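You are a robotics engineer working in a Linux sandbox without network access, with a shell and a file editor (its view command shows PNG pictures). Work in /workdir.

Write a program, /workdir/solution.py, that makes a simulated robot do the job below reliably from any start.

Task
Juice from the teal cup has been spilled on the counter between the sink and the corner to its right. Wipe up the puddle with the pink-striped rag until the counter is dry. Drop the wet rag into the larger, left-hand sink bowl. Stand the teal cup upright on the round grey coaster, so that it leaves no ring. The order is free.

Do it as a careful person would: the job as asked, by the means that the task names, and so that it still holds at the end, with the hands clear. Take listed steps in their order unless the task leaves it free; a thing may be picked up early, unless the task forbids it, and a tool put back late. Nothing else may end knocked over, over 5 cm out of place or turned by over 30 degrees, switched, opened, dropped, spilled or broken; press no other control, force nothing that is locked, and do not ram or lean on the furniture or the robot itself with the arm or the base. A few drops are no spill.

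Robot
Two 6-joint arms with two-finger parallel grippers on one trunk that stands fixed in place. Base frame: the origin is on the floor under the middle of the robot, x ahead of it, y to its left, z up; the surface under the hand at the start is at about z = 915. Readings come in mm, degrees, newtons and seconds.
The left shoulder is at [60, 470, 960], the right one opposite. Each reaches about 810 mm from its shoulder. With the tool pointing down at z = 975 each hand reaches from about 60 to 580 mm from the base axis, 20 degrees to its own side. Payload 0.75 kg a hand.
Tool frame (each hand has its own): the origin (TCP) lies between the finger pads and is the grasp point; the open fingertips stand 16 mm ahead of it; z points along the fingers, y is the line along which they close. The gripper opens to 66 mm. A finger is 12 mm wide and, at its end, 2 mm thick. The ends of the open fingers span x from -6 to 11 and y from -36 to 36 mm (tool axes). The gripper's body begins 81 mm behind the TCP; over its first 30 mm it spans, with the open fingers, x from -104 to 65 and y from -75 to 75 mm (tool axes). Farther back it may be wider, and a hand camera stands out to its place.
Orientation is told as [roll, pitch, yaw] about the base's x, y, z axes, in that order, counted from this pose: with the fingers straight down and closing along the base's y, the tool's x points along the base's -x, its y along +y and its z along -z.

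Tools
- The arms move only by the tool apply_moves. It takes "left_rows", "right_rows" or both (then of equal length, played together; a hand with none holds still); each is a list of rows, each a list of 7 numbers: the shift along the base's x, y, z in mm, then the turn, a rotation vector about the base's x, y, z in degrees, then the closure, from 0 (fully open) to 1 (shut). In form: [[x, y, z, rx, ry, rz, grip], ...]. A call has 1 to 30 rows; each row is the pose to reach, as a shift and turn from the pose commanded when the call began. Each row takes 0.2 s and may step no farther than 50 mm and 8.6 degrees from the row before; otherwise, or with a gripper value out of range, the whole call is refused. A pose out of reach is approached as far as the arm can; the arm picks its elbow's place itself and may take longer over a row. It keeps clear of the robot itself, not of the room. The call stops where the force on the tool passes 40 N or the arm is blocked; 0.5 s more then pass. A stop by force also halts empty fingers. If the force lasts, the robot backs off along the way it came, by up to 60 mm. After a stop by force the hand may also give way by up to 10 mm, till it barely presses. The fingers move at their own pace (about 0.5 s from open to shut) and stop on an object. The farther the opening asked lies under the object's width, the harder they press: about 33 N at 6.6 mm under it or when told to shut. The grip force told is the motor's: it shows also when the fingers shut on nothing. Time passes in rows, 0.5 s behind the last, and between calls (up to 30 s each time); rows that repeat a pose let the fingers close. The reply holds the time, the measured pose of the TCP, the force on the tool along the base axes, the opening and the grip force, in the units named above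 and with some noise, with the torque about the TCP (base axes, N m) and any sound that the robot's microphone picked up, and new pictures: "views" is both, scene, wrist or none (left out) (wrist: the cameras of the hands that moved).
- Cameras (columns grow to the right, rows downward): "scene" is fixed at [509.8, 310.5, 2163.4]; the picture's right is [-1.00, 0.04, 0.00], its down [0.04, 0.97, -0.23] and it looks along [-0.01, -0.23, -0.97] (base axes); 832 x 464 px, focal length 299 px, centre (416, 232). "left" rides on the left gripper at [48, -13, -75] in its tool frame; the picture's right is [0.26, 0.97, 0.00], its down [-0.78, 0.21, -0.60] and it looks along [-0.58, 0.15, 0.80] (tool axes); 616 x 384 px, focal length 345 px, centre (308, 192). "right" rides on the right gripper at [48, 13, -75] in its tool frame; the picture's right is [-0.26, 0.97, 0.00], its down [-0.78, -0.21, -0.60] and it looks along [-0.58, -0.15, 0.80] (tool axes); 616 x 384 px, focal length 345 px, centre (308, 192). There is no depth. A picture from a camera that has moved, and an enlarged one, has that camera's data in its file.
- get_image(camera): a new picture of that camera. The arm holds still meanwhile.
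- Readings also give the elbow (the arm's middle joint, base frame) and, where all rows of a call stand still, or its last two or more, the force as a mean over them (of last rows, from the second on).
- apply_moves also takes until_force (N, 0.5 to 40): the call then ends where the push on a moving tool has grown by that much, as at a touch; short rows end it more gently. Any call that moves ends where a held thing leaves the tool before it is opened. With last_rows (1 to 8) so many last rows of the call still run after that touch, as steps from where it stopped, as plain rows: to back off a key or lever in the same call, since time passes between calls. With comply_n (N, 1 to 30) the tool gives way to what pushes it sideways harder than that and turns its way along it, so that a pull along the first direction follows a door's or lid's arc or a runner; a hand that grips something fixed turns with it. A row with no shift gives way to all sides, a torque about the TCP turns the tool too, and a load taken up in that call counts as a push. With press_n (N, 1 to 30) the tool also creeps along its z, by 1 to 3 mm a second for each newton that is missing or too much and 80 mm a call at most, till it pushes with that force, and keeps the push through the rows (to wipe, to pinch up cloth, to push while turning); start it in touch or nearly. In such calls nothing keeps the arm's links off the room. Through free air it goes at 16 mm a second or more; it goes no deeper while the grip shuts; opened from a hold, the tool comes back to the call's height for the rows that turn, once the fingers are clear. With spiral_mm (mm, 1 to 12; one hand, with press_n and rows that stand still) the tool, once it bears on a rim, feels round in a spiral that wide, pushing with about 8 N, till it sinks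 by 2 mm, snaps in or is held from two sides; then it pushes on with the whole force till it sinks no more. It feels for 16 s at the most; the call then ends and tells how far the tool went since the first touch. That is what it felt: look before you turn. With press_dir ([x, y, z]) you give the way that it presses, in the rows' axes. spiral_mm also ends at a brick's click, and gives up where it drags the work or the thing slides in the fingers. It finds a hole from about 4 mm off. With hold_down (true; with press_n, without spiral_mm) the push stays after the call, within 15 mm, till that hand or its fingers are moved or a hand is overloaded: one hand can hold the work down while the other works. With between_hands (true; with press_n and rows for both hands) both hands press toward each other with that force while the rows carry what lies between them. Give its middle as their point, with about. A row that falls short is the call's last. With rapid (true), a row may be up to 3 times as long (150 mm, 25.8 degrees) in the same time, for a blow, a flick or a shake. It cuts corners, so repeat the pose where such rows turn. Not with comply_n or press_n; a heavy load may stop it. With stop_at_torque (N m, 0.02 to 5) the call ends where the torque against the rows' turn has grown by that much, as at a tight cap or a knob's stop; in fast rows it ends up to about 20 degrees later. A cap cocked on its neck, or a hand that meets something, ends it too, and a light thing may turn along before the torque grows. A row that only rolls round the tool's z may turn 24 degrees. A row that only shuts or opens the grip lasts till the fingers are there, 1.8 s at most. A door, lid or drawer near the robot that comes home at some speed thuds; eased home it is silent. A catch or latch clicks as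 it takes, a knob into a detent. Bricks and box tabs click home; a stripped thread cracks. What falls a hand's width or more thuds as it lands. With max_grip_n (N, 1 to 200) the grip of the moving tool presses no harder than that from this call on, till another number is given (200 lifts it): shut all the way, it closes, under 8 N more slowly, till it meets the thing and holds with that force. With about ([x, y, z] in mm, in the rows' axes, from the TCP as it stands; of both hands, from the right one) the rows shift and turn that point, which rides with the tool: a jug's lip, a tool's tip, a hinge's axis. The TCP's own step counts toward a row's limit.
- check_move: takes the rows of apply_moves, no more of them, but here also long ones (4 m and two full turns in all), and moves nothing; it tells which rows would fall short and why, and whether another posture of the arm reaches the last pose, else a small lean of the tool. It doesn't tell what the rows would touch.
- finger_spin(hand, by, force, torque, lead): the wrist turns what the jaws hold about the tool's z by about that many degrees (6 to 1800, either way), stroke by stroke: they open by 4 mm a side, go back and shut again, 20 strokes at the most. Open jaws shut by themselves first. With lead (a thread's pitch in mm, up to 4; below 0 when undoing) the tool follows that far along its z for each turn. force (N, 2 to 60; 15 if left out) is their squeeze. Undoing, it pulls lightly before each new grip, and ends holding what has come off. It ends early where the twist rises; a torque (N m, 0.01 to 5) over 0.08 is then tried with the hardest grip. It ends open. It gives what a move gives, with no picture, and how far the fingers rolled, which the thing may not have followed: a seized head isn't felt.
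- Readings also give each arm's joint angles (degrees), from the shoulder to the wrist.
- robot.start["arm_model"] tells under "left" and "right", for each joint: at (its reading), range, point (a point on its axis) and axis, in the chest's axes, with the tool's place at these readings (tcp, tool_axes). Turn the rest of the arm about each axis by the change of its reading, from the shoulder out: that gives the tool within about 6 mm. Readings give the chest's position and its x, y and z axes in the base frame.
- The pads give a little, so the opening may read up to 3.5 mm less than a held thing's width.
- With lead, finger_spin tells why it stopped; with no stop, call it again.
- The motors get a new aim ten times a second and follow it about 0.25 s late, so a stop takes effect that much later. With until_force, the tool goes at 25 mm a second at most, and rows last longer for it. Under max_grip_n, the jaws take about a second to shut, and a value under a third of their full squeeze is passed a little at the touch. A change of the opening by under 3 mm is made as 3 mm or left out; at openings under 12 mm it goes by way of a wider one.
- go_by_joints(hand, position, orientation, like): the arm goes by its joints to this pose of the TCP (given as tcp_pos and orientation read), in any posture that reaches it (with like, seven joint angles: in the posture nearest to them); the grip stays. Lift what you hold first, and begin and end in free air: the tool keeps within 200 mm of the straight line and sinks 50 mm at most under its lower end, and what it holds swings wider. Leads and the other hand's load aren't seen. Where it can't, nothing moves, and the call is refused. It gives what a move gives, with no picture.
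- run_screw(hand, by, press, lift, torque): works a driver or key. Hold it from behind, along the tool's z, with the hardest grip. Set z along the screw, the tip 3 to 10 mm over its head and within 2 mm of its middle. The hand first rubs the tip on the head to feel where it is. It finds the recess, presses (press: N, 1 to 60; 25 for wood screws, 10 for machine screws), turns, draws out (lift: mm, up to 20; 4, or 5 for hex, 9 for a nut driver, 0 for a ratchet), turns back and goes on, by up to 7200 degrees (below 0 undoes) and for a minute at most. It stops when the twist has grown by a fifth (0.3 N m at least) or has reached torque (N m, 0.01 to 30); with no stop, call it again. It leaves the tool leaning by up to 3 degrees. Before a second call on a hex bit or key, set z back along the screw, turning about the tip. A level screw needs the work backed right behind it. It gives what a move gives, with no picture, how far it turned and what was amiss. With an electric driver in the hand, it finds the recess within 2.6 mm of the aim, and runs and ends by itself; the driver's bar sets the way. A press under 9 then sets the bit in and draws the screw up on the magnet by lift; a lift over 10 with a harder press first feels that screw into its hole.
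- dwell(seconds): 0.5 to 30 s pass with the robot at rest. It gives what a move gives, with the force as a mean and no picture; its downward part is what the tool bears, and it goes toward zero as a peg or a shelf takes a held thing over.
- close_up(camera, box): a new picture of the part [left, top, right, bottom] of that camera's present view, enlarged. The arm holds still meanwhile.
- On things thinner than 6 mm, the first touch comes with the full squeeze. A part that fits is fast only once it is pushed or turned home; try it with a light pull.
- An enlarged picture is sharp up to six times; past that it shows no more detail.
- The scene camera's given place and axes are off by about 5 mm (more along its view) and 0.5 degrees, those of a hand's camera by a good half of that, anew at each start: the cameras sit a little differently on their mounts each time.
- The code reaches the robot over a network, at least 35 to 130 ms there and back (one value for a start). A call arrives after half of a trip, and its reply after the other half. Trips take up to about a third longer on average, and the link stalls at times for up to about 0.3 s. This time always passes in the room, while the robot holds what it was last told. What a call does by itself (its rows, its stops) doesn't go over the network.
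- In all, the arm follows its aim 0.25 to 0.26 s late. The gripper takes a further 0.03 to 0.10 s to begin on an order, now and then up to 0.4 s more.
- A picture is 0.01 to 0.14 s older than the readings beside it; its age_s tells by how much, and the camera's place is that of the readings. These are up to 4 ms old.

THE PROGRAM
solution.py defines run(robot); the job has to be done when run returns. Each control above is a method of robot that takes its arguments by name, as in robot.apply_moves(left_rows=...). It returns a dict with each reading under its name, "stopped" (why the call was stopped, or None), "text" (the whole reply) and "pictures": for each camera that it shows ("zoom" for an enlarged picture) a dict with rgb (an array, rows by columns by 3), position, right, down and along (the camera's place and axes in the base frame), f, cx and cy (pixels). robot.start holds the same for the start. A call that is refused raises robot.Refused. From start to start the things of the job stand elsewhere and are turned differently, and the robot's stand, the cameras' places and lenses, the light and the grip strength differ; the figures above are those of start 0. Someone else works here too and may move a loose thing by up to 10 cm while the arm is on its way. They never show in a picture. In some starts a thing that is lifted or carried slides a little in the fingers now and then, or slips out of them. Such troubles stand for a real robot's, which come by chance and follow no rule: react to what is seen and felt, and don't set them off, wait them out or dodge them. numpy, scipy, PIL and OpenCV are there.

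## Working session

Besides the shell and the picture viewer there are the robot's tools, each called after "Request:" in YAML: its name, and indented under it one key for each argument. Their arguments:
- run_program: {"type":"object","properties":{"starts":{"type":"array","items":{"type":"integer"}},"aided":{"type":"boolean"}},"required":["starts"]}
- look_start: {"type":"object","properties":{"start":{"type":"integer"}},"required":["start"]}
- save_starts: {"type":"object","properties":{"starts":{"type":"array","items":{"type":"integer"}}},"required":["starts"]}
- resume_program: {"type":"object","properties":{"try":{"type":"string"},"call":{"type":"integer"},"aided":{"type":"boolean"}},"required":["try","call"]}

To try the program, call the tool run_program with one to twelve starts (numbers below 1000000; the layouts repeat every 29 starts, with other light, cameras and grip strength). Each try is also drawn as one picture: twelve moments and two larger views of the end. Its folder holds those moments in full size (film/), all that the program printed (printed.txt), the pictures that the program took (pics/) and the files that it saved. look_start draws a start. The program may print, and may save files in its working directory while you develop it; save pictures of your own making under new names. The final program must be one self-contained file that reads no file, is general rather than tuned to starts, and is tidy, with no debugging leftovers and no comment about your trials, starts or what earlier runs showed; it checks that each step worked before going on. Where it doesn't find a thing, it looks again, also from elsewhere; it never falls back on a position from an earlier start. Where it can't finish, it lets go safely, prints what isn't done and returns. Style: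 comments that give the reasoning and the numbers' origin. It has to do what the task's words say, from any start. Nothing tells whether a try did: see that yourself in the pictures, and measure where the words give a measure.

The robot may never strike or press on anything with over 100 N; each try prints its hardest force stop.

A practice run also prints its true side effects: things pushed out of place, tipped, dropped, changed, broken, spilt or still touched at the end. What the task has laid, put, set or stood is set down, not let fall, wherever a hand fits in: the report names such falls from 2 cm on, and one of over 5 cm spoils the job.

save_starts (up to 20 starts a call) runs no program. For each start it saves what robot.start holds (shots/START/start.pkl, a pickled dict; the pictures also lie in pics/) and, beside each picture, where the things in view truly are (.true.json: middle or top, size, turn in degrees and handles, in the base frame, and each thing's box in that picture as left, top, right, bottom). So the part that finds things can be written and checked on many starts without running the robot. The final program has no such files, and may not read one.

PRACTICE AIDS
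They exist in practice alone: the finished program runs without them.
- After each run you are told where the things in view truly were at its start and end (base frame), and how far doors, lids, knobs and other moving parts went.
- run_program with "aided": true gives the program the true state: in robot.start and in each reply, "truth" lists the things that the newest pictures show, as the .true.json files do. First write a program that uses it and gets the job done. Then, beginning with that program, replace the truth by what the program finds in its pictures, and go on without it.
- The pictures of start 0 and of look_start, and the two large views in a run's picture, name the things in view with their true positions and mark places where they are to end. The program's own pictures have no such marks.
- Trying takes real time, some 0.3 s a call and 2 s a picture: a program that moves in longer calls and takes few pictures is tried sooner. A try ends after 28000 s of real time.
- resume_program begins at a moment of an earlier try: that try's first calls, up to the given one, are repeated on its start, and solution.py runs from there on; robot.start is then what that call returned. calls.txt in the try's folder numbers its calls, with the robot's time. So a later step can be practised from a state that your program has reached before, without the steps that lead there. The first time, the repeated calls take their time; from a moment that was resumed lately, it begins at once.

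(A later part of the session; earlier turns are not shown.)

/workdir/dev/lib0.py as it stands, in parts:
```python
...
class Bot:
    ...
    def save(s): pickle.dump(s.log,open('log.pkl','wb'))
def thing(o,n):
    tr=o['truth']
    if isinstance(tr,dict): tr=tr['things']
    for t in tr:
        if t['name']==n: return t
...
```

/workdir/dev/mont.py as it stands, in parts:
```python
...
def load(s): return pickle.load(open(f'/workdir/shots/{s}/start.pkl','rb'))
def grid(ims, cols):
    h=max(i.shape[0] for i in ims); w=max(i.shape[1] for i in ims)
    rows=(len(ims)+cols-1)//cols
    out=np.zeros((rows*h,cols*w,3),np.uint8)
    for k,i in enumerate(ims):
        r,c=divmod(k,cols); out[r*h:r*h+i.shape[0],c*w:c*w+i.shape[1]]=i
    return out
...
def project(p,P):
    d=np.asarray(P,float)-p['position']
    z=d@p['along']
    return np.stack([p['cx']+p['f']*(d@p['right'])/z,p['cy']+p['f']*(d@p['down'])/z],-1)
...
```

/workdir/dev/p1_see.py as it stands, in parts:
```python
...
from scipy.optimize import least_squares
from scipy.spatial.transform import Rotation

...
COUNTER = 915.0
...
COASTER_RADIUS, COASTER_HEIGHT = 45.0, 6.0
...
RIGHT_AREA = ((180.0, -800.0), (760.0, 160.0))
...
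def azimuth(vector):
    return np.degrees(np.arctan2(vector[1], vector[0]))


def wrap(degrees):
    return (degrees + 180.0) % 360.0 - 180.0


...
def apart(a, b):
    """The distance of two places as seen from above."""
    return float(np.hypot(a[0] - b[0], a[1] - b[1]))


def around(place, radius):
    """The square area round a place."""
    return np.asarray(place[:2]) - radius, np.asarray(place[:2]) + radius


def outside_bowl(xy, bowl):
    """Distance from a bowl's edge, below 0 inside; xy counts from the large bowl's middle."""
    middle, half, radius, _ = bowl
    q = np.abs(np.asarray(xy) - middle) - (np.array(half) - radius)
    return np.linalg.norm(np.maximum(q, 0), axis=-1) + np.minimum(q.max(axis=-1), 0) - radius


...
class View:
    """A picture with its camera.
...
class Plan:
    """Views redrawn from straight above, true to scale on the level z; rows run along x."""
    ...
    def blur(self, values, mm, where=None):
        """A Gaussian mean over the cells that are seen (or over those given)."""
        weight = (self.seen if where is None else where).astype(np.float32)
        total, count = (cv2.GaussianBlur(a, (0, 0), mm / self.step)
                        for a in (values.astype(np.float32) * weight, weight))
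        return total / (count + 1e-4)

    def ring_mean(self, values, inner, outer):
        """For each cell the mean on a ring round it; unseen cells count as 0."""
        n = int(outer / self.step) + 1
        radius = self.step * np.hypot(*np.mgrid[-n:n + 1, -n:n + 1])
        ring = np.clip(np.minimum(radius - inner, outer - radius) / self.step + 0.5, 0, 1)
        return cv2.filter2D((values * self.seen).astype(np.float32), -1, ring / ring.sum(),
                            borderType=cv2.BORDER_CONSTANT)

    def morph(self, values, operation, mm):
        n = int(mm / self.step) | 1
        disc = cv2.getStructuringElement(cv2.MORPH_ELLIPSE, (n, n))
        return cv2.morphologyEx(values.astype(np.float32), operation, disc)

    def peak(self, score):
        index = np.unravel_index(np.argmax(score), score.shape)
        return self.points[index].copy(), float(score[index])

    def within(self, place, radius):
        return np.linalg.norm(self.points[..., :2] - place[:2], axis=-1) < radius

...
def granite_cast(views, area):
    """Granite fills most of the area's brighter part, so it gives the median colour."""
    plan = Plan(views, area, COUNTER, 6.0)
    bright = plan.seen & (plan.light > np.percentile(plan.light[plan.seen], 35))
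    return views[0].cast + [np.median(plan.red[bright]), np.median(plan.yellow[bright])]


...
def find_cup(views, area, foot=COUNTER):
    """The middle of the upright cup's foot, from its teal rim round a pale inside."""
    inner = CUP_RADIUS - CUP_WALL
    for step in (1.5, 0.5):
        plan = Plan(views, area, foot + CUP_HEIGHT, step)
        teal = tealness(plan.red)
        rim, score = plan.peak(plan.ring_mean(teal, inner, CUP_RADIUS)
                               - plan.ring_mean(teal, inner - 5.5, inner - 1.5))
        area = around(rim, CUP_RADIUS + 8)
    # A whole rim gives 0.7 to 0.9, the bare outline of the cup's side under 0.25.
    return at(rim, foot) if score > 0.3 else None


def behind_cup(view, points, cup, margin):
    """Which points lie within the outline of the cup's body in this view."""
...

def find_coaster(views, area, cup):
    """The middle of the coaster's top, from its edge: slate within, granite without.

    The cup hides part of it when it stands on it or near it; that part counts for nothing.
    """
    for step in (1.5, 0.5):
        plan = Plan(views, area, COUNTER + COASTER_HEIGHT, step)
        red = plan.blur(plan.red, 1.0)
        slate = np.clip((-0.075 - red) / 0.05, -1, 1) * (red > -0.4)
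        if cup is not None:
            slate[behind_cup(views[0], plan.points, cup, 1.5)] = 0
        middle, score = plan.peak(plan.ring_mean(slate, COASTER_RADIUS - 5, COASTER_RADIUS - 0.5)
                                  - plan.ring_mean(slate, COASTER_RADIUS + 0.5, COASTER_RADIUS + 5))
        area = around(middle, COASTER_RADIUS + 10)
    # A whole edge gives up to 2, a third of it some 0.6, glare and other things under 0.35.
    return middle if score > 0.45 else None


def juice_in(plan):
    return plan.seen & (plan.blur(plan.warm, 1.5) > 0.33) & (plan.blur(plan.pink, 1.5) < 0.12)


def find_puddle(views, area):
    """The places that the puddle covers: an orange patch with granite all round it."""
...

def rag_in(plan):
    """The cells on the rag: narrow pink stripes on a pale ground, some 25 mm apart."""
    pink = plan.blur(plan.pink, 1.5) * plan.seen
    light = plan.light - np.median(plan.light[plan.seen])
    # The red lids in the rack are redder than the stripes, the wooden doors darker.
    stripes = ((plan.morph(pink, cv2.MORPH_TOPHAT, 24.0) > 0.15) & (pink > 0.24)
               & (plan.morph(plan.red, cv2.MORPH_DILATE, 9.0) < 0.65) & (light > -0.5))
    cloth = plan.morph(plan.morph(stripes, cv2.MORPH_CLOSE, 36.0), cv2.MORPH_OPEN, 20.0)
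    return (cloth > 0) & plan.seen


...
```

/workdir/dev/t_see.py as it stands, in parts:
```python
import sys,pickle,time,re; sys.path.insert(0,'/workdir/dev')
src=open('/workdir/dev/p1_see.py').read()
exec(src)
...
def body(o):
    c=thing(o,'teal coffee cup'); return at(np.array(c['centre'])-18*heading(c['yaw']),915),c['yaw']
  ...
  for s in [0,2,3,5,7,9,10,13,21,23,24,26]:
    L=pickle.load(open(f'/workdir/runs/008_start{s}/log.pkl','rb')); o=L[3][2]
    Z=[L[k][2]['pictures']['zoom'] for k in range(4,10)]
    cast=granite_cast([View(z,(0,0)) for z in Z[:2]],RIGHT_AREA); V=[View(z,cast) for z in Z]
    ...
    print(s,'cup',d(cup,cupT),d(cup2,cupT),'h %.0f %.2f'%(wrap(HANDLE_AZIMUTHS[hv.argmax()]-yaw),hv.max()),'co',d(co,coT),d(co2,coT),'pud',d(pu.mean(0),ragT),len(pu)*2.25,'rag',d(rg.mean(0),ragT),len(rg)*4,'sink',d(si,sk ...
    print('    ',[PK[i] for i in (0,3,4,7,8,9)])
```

View /workdir/dev/a.png

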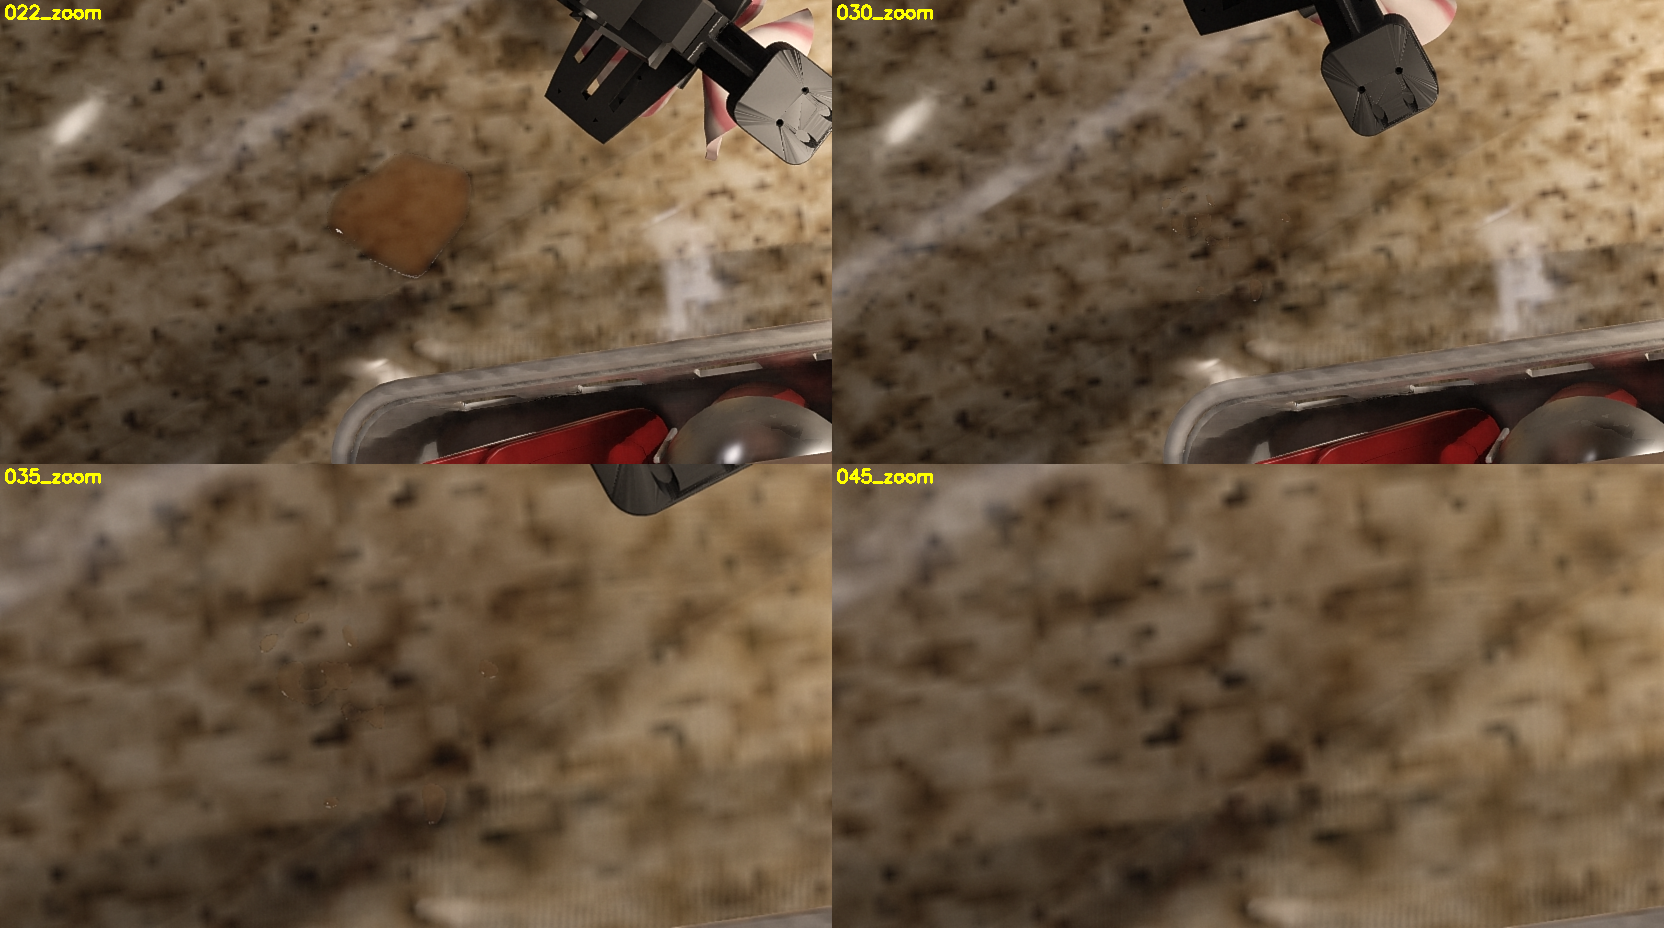

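```bash
cd /workdir/dev && cat > t_drop.py <<'EOF'
from t_see import *
from mont import grid,lab
from PIL import Image
ims=[]
def hp(rgb):
    l=np.log(rgb.astype(np.float32)+6).mean(2)
    a=cv2.GaussianBlur(l,(0,0),.7); b=cv2.GaussianBlur(a,(0,0),1.0); c=cv2.GaussianBlur(b,(0,0),1.0)
    d=a-2*b+c
    e=np.sqrt(cv2.GaussianBlur(d*d,(0,0),1.5)); return e
P=[np.array(Image.open(f'/workdir/runs/006_start1/pics/{n}_zoom.png').convert('RGB')) for n in('035','045')]
for s in [0,2,3,5,7,9,10,13,21,23,24,26]:
    L=pickle.load(open(f'/workdir/runs/008_start{s}/log.pkl','rb')); z=L[9][2]['pictures']['zoom']; P.append(z['rgb']); print(s,round(z['f']),round(z['f']/L[3][2]['pictures']['scene']['f'],1),end='; ')
for p in P:
    e=hp(p); m=np.median(e); print('%.4f'%m,end=' ')
    ims.append(np.repeat(np.clip(e/m*40,0,255).astype(np.uint8)[:,116:716,None],3,2))
Image.fromarray(grid(ims[:12],3)).save('/workdir/dev/a.png')
EOF
python t_drop.py
```

```text
0 4333 14.5; 2 3730 6.7; 3 2817 6.5; 5 2760 7.5; 7 2993 9.5; 9 2736 6.7; 10 3127 9.7; 13 3790 7.1; 21 3647 10.3; 23 3289 10.8; 24 2776 5.9; 26 3193 8.0; 0.0026 0.0025 0.0024 0.0045 0.0025 0.0015 0.0045 0.0014 0.0042 0.0035 0.0018 0.0022 0.0021 0.0025 
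```

View /workdir/dev/a.png

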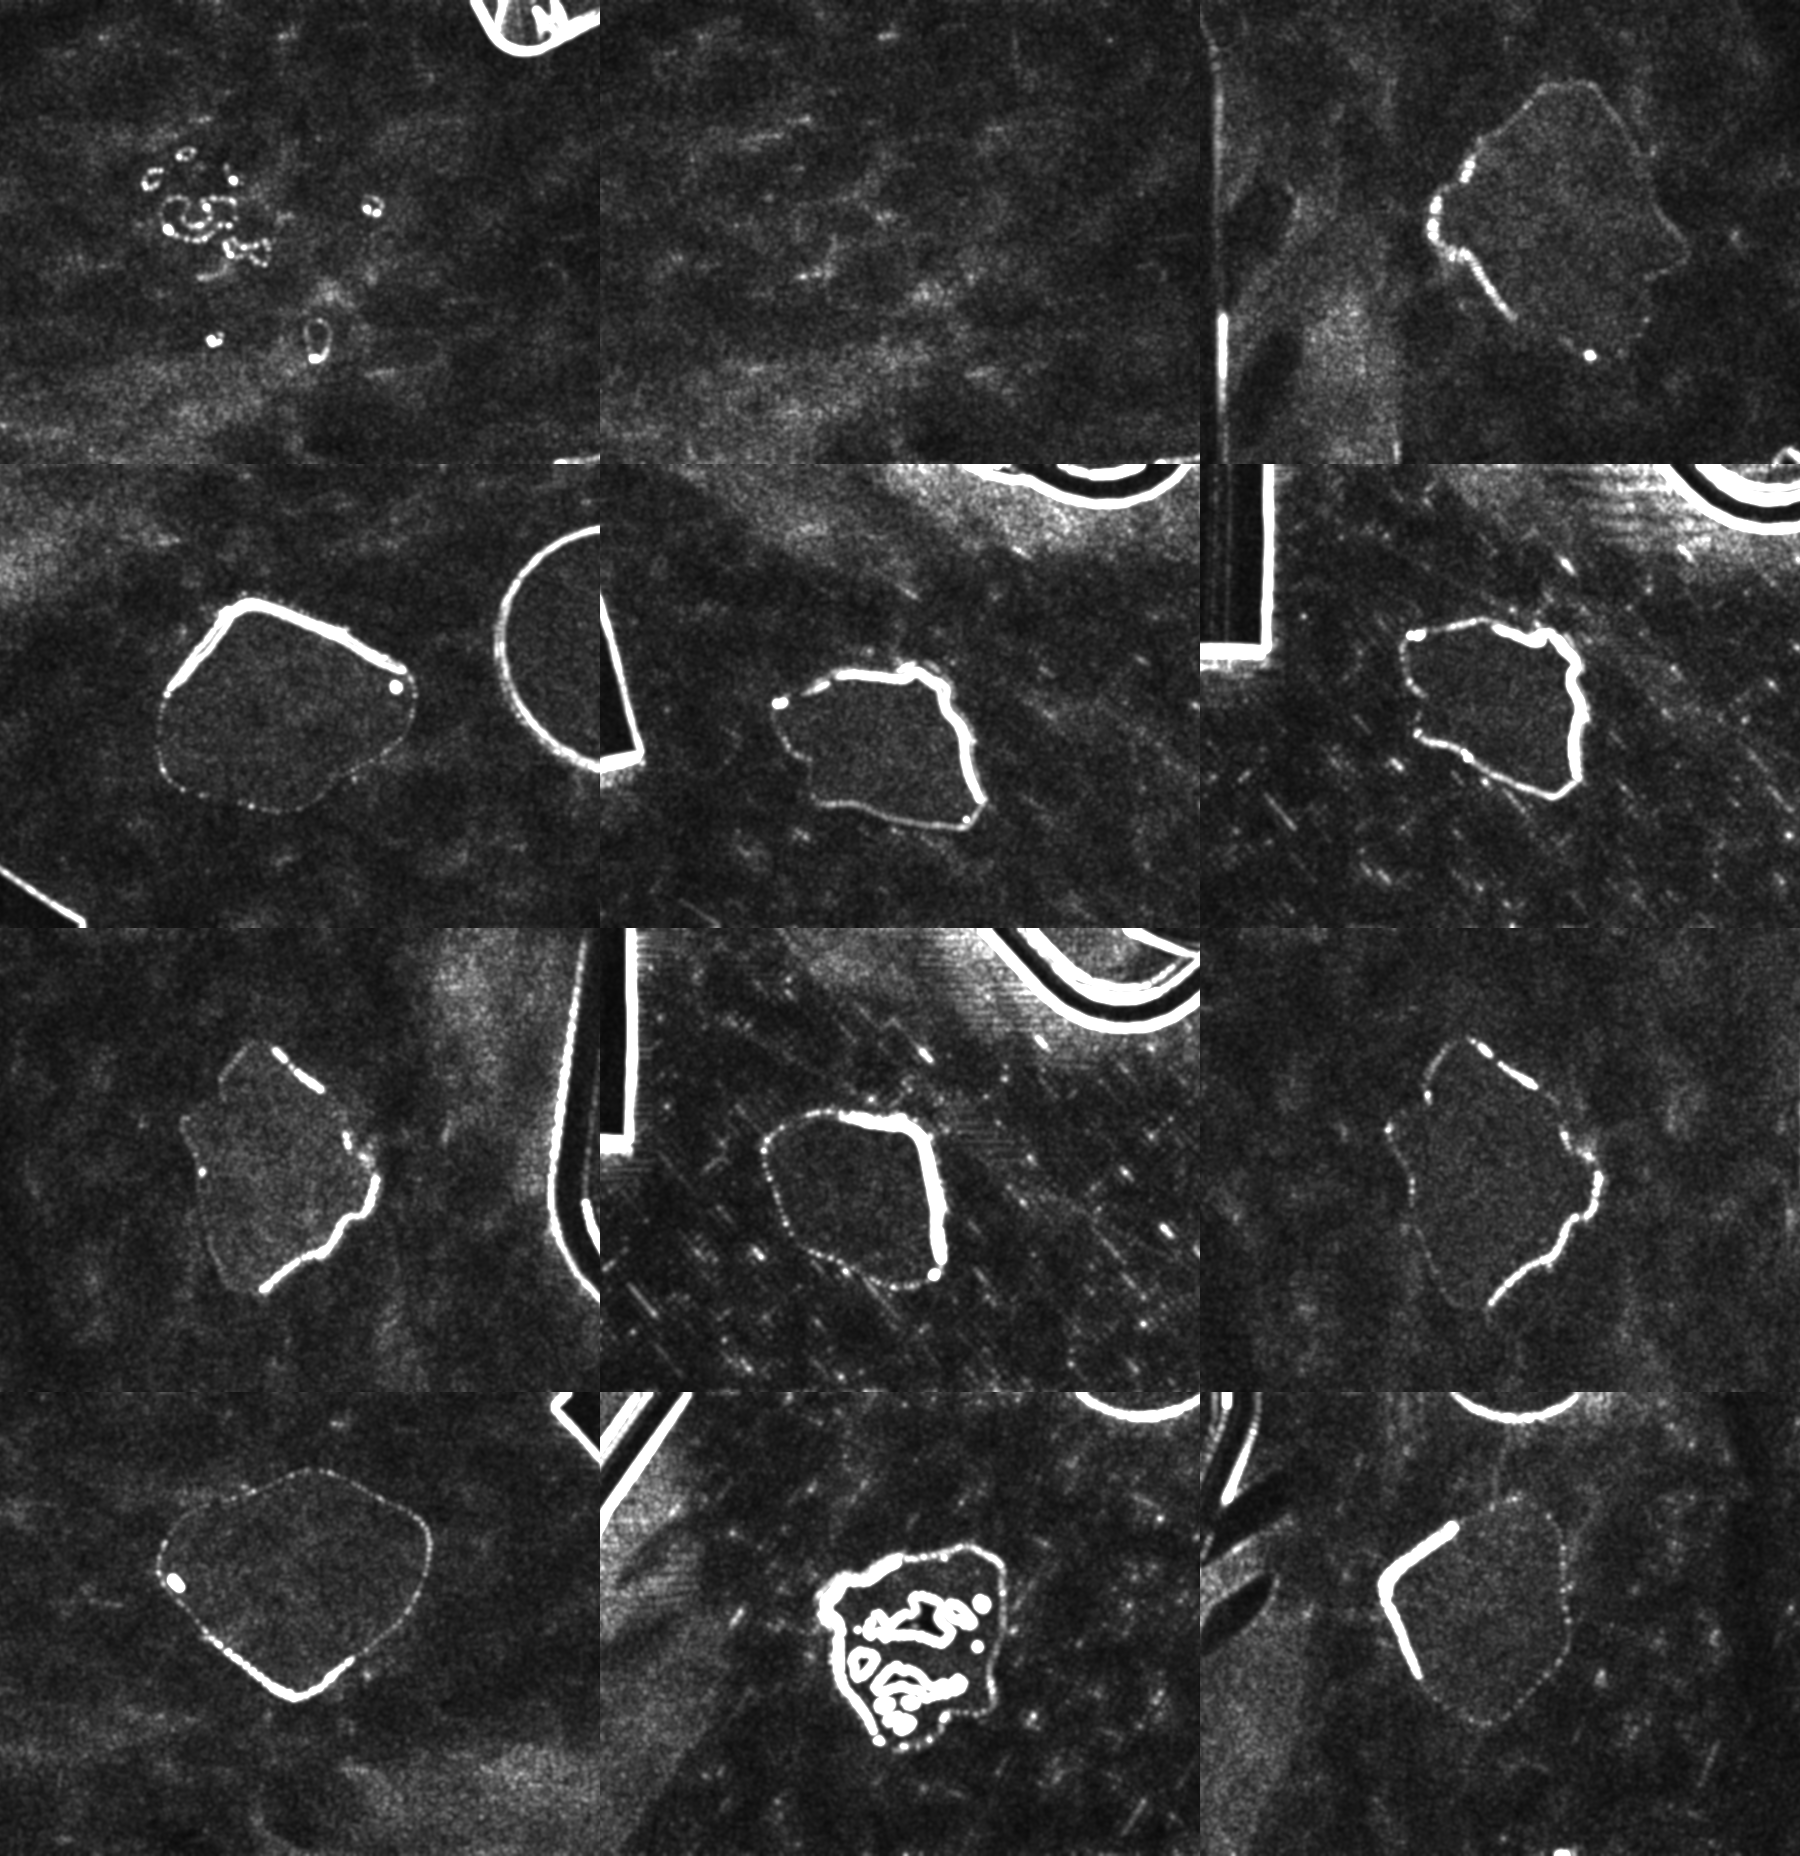

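```bash
cd /workdir/dev && cat > t_drop.py <<'EOF'
from t_see import *
from mont import grid,lab
from PIL import Image
def band(l,s):
    a=cv2.GaussianBlur(l,(0,0),.7*s); b=cv2.GaussianBlur(a,(0,0),s); c=cv2.GaussianBlur(b,(0,0),s)
    d=a-2*b+c
    return np.sqrt(cv2.GaussianBlur(d*d,(0,0),1.5))
def sharp(rgb,k,s2):
    rgb=rgb.astype(np.float32); l=np.log(rgb+6).mean(2)
    e=band(l,1.0); m=band(l,s2)
    noise=cv2.medianBlur(cv2.resize(e,None,fx=1/8,fy=1/8,interpolation=cv2.INTER_AREA),5); noise=cv2.resize(noise,e.shape[::-1])
    return e/np.hypot(noise,k*m)
P=[(np.array(Image.open(f'/workdir/runs/006_start1/pics/{n}_zoom.png').convert('RGB')),None) for n in('035','045')]
for s in [0,2,3,5,7,9,10,13,21,23,24,26]:
    L=pickle.load(open(f'/workdir/runs/008_start{s}/log.pkl','rb')); z=L[9][2]['pictures']['zoom']
    Z=[L[k][2]['pictures']['zoom'] for k in range(4,6)]
    cast=granite_cast([View(q,(0,0)) for q in Z],RIGHT_AREA); pu=find_puddle([View(q,cast) for q in Z],RIGHT_AREA)
    v=View(z,cast); m=np.zeros(z['rgb'].shape[:2],np.uint8); cv2.fillConvexPoly(m,cv2.convexHull(v.project(pu).astype(np.int32)),1)
    d=cv2.distanceTransform(1-m,cv2.DIST_L2,5)*1250/z['f']
    P.append((z['rgb'],d))
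for k,s2 in[(0,2.5),(.1,2.5),(.2,2.5),(.3,2.5),(.3,2),(.1,3.5),(.2,3.5)]:
    out=[]
    for p,d in P:
        r=sharp(p,k,s2)
        if d is None: out.append('%.1f/%d'%(r[100:400,200:600].max(),(r[100:400,200:600]>2.6).sum()))
        else: out.append('%.1f/%d'%(r[(d>6)&(d<25)].max(),(r[d<6]>2.6).sum()))
    print(k,s2,' '.join(out))
EOF
python t_drop.py
```

```text
0 2.5 14.3/1501 4.3/104 3.7/1230 3.4/2932 4.4/2953 7.1/3871 3.4/1963 15.5/3012 3.1/2367 4.2/2117 7.4/5901 5.1/2072 9.8/3664 6.1/4097
0.1 2.5 12.9/1333 2.8/9 2.7/700 3.0/2117 2.7/2256 4.3/3067 2.5/1838 6.8/2371 2.7/2226 4.0/1960 2.7/4494 3.5/1605 9.5/3355 2.8/3423
0.2 2.5 10.6/1071 2.3/0 2.1/46 3.0/668 2.3/1208 2.6/1821 2.1/1564 3.8/838 2.1/1885 3.8/1638 1.9/2203 3.2/874 8.8/2152 2.0/2162
0.3 2.5 8.7/737 2.2/0 1.8/0 2.9/273 1.9/372 1.8/1065 2.1/1111 3.5/318 1.9/1393 3.6/1101 1.6/608 2.9/455 8.0/1168 1.8/1291
0.3 2 7.1/598 2.0/0 1.8/0 2.8/274 2.0/232 1.9/911 2.0/740 3.4/268 2.0/1200 3.4/891 1.8/336 2.9/284 6.6/1390 1.9/1152
0.1 3.5 13.5/1318 2.3/0 2.4/746 3.0/2029 2.5/2261 4.5/2958 2.2/1869 5.4/2205 2.2/2224 4.0/1938 2.1/4295 3.1/1547 9.6/3203 2.0/3367
0.2 3.5 11.7/1109 2.0/0 1.9/120 3.0/678 1.9/1362 2.8/1946 2.1/1704 3.6/846 1.9/1966 3.9/1645 1.7/2371 2.9/902 9.1/1982 1.9/2318
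```

```bash
cd /workdir/dev && cat > t_lay.py <<'EOF'
from t_see import *
import json,glob
for s in range(29):
    T=[]
    for f in glob.glob(f'/workdir/shots/{s}/pics/*.true.json'):
        t=json.load(open(f)); T+=t['things'] if isinstance(t,dict) else t
    o={'truth':T}
    try:
        S=np.array(thing(o,'sink')['centre']); c,y=body(o); co=np.array(thing(o,'slate coaster')['centre']); p=S+[-82,-894,0]
        print(s,S[:2],'cup-pud',(c-p)[:2].round(),'%.0f'%apart(c,p),'h-to-pud %.0f'%wrap(y-azimuth(p-c)),'co-pud',(co-p)[:2],'%.0f'%apart(co,p),'cup-co %.0f'%apart(c,co))
    except Exception as e: print(s,'?')
EOF
python t_lay.py
```

```text
0 [643. 534.] cup-pud [  49. -205.] 211 h-to-pud 76 co-pud [-177. -160.] 239 cup-co 230
1 [593. 584.] cup-pud [ -22. -129.] 130 h-to-pud 111 co-pud [ -92. -312.] 325 cup-co 196
2 [543. 634.] cup-pud [  43. -313.] 316 h-to-pud -98 co-pud [   0. -128.] 128 cup-co 190
3 [543. 634.] cup-pud [ -19. -220.] 221 h-to-pud -34 co-pud [-160. -141.] 213 cup-co 161
4 [593. 584.] cup-pud [  26. -232.] 233 h-to-pud -155 co-pud [-137.  -42.] 143 cup-co 250
5 [543. 634.] cup-pud [   1. -295.] 295 h-to-pud -8 co-pud [-181. -307.] 356 cup-co 183
6 [593. 634.] cup-pud [  18. -254.] 255 h-to-pud -97 co-pud [-101. -141.] 173 cup-co 164
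7 [543. 634.] cup-pud [  23. -234.] 235 h-to-pud -166 co-pud [ -90. -187.] 208 cup-co 122
8 [593. 634.] cup-pud [  24. -271.] 272 h-to-pud 154 co-pud [-123. -130.] 179 cup-co 204
9 [543. 634.] cup-pud [  11. -303.] 303 h-to-pud -174 co-pud [ -78. -143.] 163 cup-co 183
10 [543. 534.] cup-pud [   9. -186.] 186 h-to-pud -37 co-pud [-144. -256.] 294 cup-co 168
11 [543. 634.] cup-pud [ -43. -244.] 248 h-to-pud -110 co-pud [ -96. -114.] 149 cup-co 141
12 [593. 634.] cup-pud [  27. -297.] 299 h-to-pud -56 co-pud [-107. -229.] 253 cup-co 150
13 [543. 634.] cup-pud [  46. -323.] 327 h-to-pud 159 co-pud [-104. -136.] 171 cup-co 240
14 [593. 634.] cup-pud [  56. -214.] 221 h-to-pud -6 co-pud [-180. -182.] 256 cup-co 238
15 [543. 634.] cup-pud [  52. -280.] 285 h-to-pud 73 co-pud [ -95. -279.] 295 cup-co 147
16 [543. 634.] cup-pud [  53. -307.] 312 h-to-pud -29 co-pud [-144. -232.] 273 cup-co 211
17 [543. 634.] cup-pud [  20. -234.] 235 h-to-pud 171 co-pud [-126. -182.] 221 cup-co 155
18 [593. 634.] cup-pud [ -48. -242.] 247 h-to-pud -116 co-pud [ -88. -128.] 155 cup-co 121
19 [543. 634.] cup-pud [  15. -318.] 318 h-to-pud -4 co-pud [-129. -244.] 276 cup-co 162
20 [543. 634.] cup-pud [  49. -204.] 210 h-to-pud 165 co-pud [-118. -135.] 179 cup-co 180
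21 [543. 634.] cup-pud [ -12. -165.] 165 h-to-pud -137 co-pud [-173. -300.] 346 cup-co 210
22 [593. 634.] cup-pud [  -6. -284.] 284 h-to-pud -15 co-pud [-128. -225.] 259 cup-co 136
23 [543. 634.] cup-pud [  30. -115.] 119 h-to-pud 68 co-pud [-116. -310.] 331 cup-co 243
24 [543. 634.] cup-pud [  55. -107.] 121 h-to-pud 161 co-pud [ -67. -123.] 140 cup-co 124
25 [543. 634.] cup-pud [   4. -166.] 166 h-to-pud -21 co-pud [-182. -128.] 223 cup-co 190
26 [543. 634.] cup-pud [   2. -258.] 258 h-to-pud 74 co-pud [-176.  -64.] 187 cup-co 263
27 [543. 634.] cup-pud [  49. -245.] 250 h-to-pud 164 co-pud [ -92. -305.] 319 cup-co 153
28 [543. 634.] cup-pud [  -1. -319.] 319 h-to-pud 125 co-pud [-113. -158.] 194 cup-co 196
```

```bash
cd /workdir && df -h . | tail -1 && python - <<'EOF'
s=open('dev/p1_see.py').read()
s=s.replace('''    # A whole rim gives 0.7 to 0.9, the bare outline of the cup's side under 0.25.
''','''    # A whole rim gives 0.5 to 0.7, the bare outline of the cup's side under 0.2.
''')
s=s.replace('''def find_coaster(views, area, cup):
    """The middle of the coaster's top, from its edge: slate within, granite without.

    The cup hides part of it when it stands on it or near it; that part counts for nothing.
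    """
    for step in (1.5, 0.5):
        plan = Plan(views, area, COUNTER + COASTER_HEIGHT, step)
        red = plan.blur(plan.red, 1.0)
        slate = np.clip((-0.075 - red) / 0.05, -1, 1) * (red > -0.4)
        if cup is not None:
            slate[behind_cup(views[0], plan.points, cup, 1.5)] = 0
        middle, score = plan.peak(plan.ring_mean(slate, COASTER_RADIUS - 5, COASTER_RADIUS - 0.5)
                                  - plan.ring_mean(slate, COASTER_RADIUS + 0.5, COASTER_RADIUS + 5))
        area = around(middle, COASTER_RADIUS + 10)
    # A whole edge gives up to 2, a third of it some 0.6, glare and other things under 0.35.
    return middle if score > 0.45 else None
''','''def find_coaster(views, area, cup):
    """The middle of the coaster's top, from its edge: slate within, granite without.

    The cup hides part of it when it stands on it or near it; that part counts for nothing.
    """
    for step in (1.5, 0.5):
        plan = Plan(views, area, COUNTER + COASTER_HEIGHT, step)
        if cup is not None:
            plan.seen &= ~behind_cup(views[0], plan.points, cup, 1.5)
        red = plan.blur(plan.red, 1.0)
        slate = np.clip((-0.075 - red) / 0.05, -1, 1) * (red > -0.4)
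        rim, beyond = (COASTER_RADIUS - 5, COASTER_RADIUS - 0.5), (COASTER_RADIUS + 0.5, COASTER_RADIUS + 5)
        edge = plan.ring_mean(slate, *rim) - plan.ring_mean(slate, *beyond)
        # Only the share of the edge that shows counts, but at least a third is asked for.
        shows = plan.ring_mean(plan.seen, rim[0], beyond[1])
        middle, score = plan.peak(edge / np.maximum(shows, 0.33) ** 0.5)
        area = around(middle, COASTER_RADIUS + 10)
    # A sharp edge all round gives 2; glare and grey things give less than 1.
    return middle if score > 0.8 else None
''')
s=s.replace('''def rag_in(plan):''','''def sharp_spots(view):
    """The pixels of a strongly enlarged picture that have sharp edges or glints, as drops do.

    Granite is blurred at that scale: its finest detail is the camera's grain, plus less than
    a fifth of its detail at 3.5 times that size. Drops have over three times as much.
    """
    def detail(size):
        smooth = [cv2.GaussianBlur(view.logs[..., 0], (0, 0), size * s) for s in (0.7, 1.22, 1.58)]
        return np.sqrt(cv2.GaussianBlur((smooth[0] - 2 * smooth[1] + smooth[2]) ** 2, (0, 0), 1.5))

    fine = detail(1.0)
    grain = cv2.medianBlur(cv2.resize(fine, None, fx=1 / 8, fy=1 / 8, interpolation=cv2.INTER_AREA), 5)
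    grain = cv2.resize(grain, fine.shape[::-1])
    return fine > 3.2 * np.hypot(grain, 0.2 * detail(3.5)) + 1e-4


def find_wet(view, puddle, cup):
    """The places where juice or drops are left, on the puddle's site and 30 mm round it."""
    plan = Plan([view], (puddle.min(axis=0)[:2] - 30, puddle.max(axis=0)[:2] + 30), COUNTER, 1.0)
    u, v = np.moveaxis(view.project(plan.points).astype(np.float32), 2, 0)
    drops = cv2.remap(sharp_spots(view).astype(np.uint8), u, v, cv2.INTER_NEAREST) > 0
    wet = drops | (plan.morph(juice_in(plan), cv2.MORPH_OPEN, 9.0) > 0)
    near = distance_to(puddle, plan.points) < 30
    return plan.points[wet & near & plan.seen & ~behind_cup(view, plan.points, cup, 12.0)]


def rag_in(plan):''')
s=s.replace('''def outside_bowl(''','''def distance_to(cells, points):
    """For each point the level distance to the nearest of the cells."""
    return KDTree(cells[:, :2]).query(points[..., :2])[0]


def outside_bowl(''')
s=s.replace("from scipy.spatial.transform import Rotation","from scipy.spatial import KDTree\nfrom scipy.spatial.transform import Rotation")
open('dev/p1_see.py','w').write(s)
EOF
cd dev && python t_see.py | awk 'NR%2==0'; sed -i 's/for i in (0,3,4,7,8,9)/for i in (0,3,4,5,7,8,9)/' t_see.py
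```

```text
/dev/vda        252G  1.9G   80G   3% /
     [(0.5, 0.18), (0.57, 0.01), (1.47, 0.95), (1.61, 0.09), (0.95, 0.08), (1.09, 0.45)]
     [(0.57, 0.16), (0.59, -0.01), (1.6, 0.8), (1.8, 0.06), (0.9, 0.13), (1.02, 0.49)]
     [(0.53, 0.16), (0.67, 0.01), (1.17, 0.76), (1.44, 0.07), (0.92, 0.16), (0.75, 0.31)]
     [(0.52, 0.16), (0.58, 0.01), (1.44, 0.91), (1.66, 0.06), (0.95, 0.12), (0.77, 0.35)]
     [(0.7, 0.14), (0.71, -0.02), (1.3, 0.87), (1.46, 0.07), (0.95, 0.23), (0.85, 0.38)]
     [(0.6, 0.14), (0.65, 0.01), (1.28, 0.88), (1.45, 0.08), (0.86, 0.16), (0.68, 0.36)]
     [(0.56, 0.16), (0.56, -0.01), (1.42, 1.07), (1.56, 0.1), (0.97, 0.2), (0.91, 0.45)]
     [(0.54, 0.15), (0.58, -0.01), (1.37, 0.91), (1.57, 0.09), (0.91, 0.09), (1.12, 0.56)]
     [(0.61, 0.14), (0.66, 0.0), (1.58, 0.78), (1.69, 0.06), (0.73, 0.09), (0.9, 0.42)]
     [(0.54, 0.16), (0.58, 0.0), (1.47, 1.05), (1.65, 0.09), (0.88, 0.09), (1.09, 0.44)]
     [(0.57, 0.17), (0.59, 0.0), (1.49, 0.91), (1.7, 0.05), (0.89, 0.16), (1.03, 0.39)]
     [(0.45, 0.18), (0.53, 0.01), (1.29, 0.96), (1.49, 0.14), (0.91, 0.08), (0.94, 0.43)]
```

```bash
cd /workdir/dev && cat > t_co.py <<'EOF'
from t_see import *
from mont import grid,lab
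from PIL import Image
ims=[]
def g(a,lo,hi): return np.repeat((np.clip((a-lo)/(hi-lo),0,1)*255).astype(np.uint8)[::-1,::-1,None],3,2)
for s in [0,2,3,5,7,9,10,13,21,23,24,26]:
    L=pickle.load(open(f'/workdir/runs/008_start{s}/log.pkl','rb')); o=L[3][2]
    Z=[L[k][2]['pictures']['zoom'] for k in range(4,10)]
    cast=granite_cast([View(z,(0,0)) for z in Z[:2]],RIGHT_AREA); V=[View(z,cast) for z in Z]
    coT=np.array(thing(o,'slate coaster')['centre'])
    plan=Plan(V[:2],RIGHT_AREA,921,1.5)
    red=plan.blur(plan.red,1.0); warm=plan.blur(plan.warm,1.0)
    near=plan.within(coT,35); out=[]
    for name,slate in (('red',np.clip((-0.075 - red) / 0.05, -1, 1) * (red > -0.4)),('warm',np.clip((-0.13 - warm) / 0.08, -1, 1) * (red > -0.4))):
        a=plan.ring_mean(slate,40,44.5); b=-plan.ring_mean(slate,45.5,50); c=plan.ring_mean(slate,0,40)
        for sc in (a+b,np.minimum(a,b),np.minimum(np.minimum(a,b),c)):
            far=~plan.within(coT,70); i=np.unravel_index(np.argmax(sc*far),sc.shape)
            out.append('%.2f/%.2f'%(sc[near].max(),sc[far].max()))
        out.append(str(plan.points[i][:2].round()))
    m=plan.within(coT,20)
    print(s,*out,'r %.2f y %.2f l %.2f'%(plan.red[m].mean(),plan.yellow[m].mean(),plan.light[m].mean()-np.median(plan.light[plan.within(coT,70)&~plan.within(coT,55)])))
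    if s in (3,10,26): ims+=[g(red,-.25,.1),g(warm,-.5,.2)]
Image.fromarray(grid(ims,2)).save('/workdir/dev/a.png')
EOF
python t_co.py
```

```text
0 1.47/0.89 0.49/0.37 0.49/0.29 [ 606. -617.] 1.34/0.87 0.35/0.33 0.35/0.33 [ 604. -614.] r -0.14 y -0.07 l -0.50
2 1.60/0.79 0.65/0.35 0.65/0.19 [ 536. -599.] 1.55/0.76 0.57/0.32 0.57/0.27 [ 534. -596.] r -0.15 y -0.11 l -0.46
3 1.17/0.95 0.32/0.46 0.32/0.16 [420.  64.] 0.99/0.90 0.33/0.44 0.33/0.22 [686. -14.] r -0.13 y -0.08 l -0.42
5 1.44/0.89 0.45/0.32 0.45/0.09 [ 720. -680.] 1.34/0.81 0.35/0.26 0.35/0.17 [710.   4.] r -0.13 y -0.08 l -0.32
7 1.30/1.10 0.52/0.41 0.52/0.11 [280.  -2.] 1.14/0.96 0.52/0.25 0.52/0.21 [296. -58.] r -0.14 y -0.10 l -0.51
9 1.28/0.95 0.49/0.39 0.49/0.14 [ 705. -671.] 1.18/0.94 0.52/0.42 0.52/0.21 [687.  -8.] r -0.14 y -0.10 l -0.43
10 1.42/1.17 0.43/0.29 0.43/0.22 [300.  55.] 1.32/0.98 0.33/0.22 0.33/0.15 [ 321. -134.] r -0.13 y -0.08 l -0.48
13 1.37/0.76 0.63/0.32 0.63/0.22 [ 504. -618.] 1.14/0.72 0.56/0.29 0.56/0.29 [ 504. -614.] r -0.15 y -0.09 l -0.63
21 1.58/0.77 0.62/0.28 0.62/0.28 [ 470. -470.] 1.43/0.72 0.45/0.25 0.45/0.25 [ 468. -468.] r -0.15 y -0.08 l -0.47
23 1.47/0.89 0.50/0.34 0.50/0.15 [450.  90.] 1.34/0.80 0.34/0.29 0.34/0.19 [326. -42.] r -0.13 y -0.06 l -0.49
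24 1.49/0.86 0.64/0.38 0.64/0.17 [304. 142.] 1.34/0.83 0.57/0.34 0.57/0.22 [ 200. -550.] r -0.15 y -0.10 l -0.41
26 1.29/1.03 0.45/0.44 0.45/0.26 [ 472. -581.] 1.11/0.97 0.38/0.35 0.38/0.35 [ 471. -578.] r -0.12 y -0.08 l -0.52
```

View /workdir/dev/a.png

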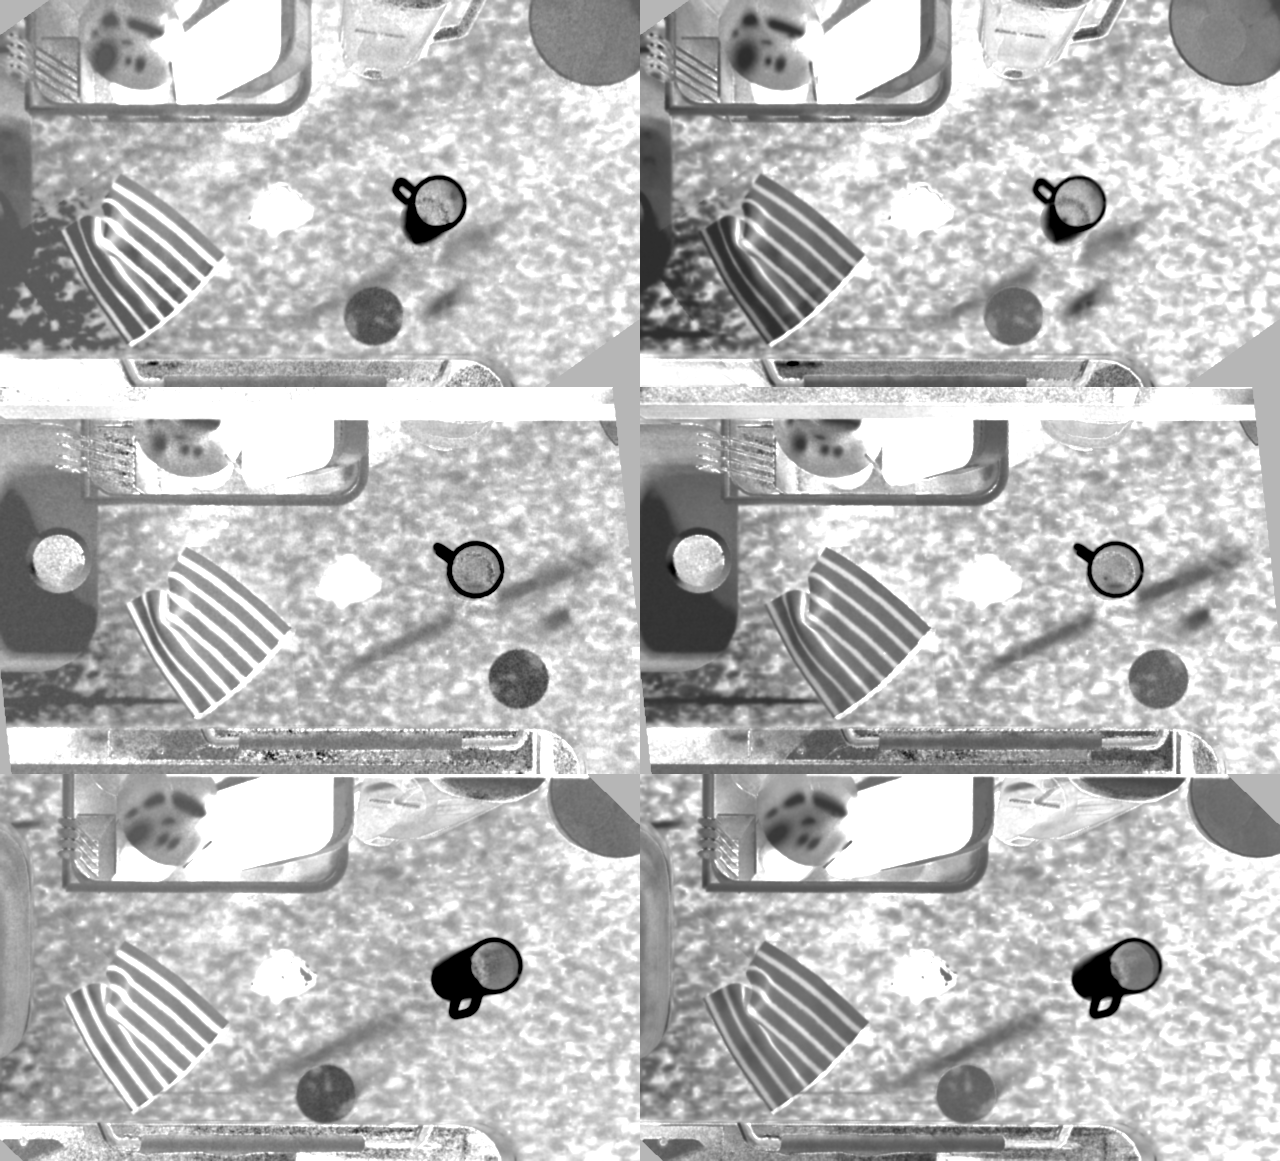

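```bash
cd /workdir/dev && cat > t_co.py <<'EOF'
from t_see import *
for s in [0,2,3,5,7,9,10,13,21,23,24,26]:
    L=pickle.load(open(f'/workdir/runs/008_start{s}/log.pkl','rb')); o=L[3][2]
    Z=[L[k][2]['pictures']['zoom'] for k in range(4,10)]
    cast=granite_cast([View(z,(0,0)) for z in Z[:2]],RIGHT_AREA); V=[View(z,cast) for z in Z]
    coT=np.array(thing(o,'slate coaster')['centre']); cup=find_cup(V[:2],RIGHT_AREA)
    plan=Plan(V[:2],RIGHT_AREA,921,1.5)
    plan.seen&=~behind_cup(V[0],plan.points,cup,1.5)
    red=plan.blur(plan.red,1.5)
    near=plan.within(coT,35); out=[]
    slate=np.clip((-0.07 - red) / 0.05, -1, 1) * (red > -0.4)
    a=plan.ring_mean(slate,0,44)/np.maximum(plan.ring_mean(plan.seen,0,44),.15); b=-plan.ring_mean(slate,46,58)/np.maximum(plan.ring_mean(plan.seen,46,58),.5)
    e=plan.ring_mean(slate,40,44.5)-plan.ring_mean(slate,45.5,50); e=e/np.maximum(plan.ring_mean(plan.seen,40,50),.33)
    for sc in (a+b,np.minimum(a,b),e,e+a+b,e/2+np.minimum(a,b)):
        far=~plan.within(coT,70); i=np.unravel_index(np.argmax(sc*far),sc.shape)
        out.append('%.2f/%.2f'%(sc[near].max(),sc[far].max()))
    out.append(str((plan.points[i]-cup)[:2].round()))
    print(s,*out)
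EOF
python t_co.py
```

```text
0 1.82/1.09 0.83/0.19 1.45/1.27 3.27/2.34 1.55/0.82 [  4. -58.]
2 1.91/1.05 0.93/0.45 1.58/1.07 3.49/1.97 1.72/0.67 [ 21. -40.]
3 1.65/0.96 0.80/0.46 1.16/1.00 2.81/1.76 1.38/0.60 [108. 620.]
5 1.83/1.05 0.86/0.32 1.44/1.16 3.27/2.18 1.57/0.88 [ 20. -18.]
7 1.60/0.78 0.72/0.34 1.28/1.08 2.88/1.82 1.34/0.51 [ 87. 635.]
9 1.68/1.01 0.81/0.30 1.26/1.12 2.94/2.11 1.44/0.69 [ 16. -18.]
10 1.82/1.02 0.82/0.30 1.41/1.31 3.23/2.30 1.53/0.80 [ 8. -8.]
13 1.62/1.12 0.71/0.23 1.33/1.27 2.94/2.39 1.37/0.87 [  4. -40.]
21 1.88/0.95 0.90/0.42 1.58/1.12 3.46/1.95 1.68/0.69 [242. 343.]
23 1.85/1.23 0.86/0.31 1.45/1.40 3.30/2.61 1.58/0.99 [ 13. -39.]
24 1.80/1.03 0.89/0.40 1.46/1.19 3.26/2.21 1.62/0.76 [ 24. -26.]
26 1.62/1.08 0.79/0.35 1.26/1.30 2.87/2.35 1.42/0.76 [ 15. -56.]
```

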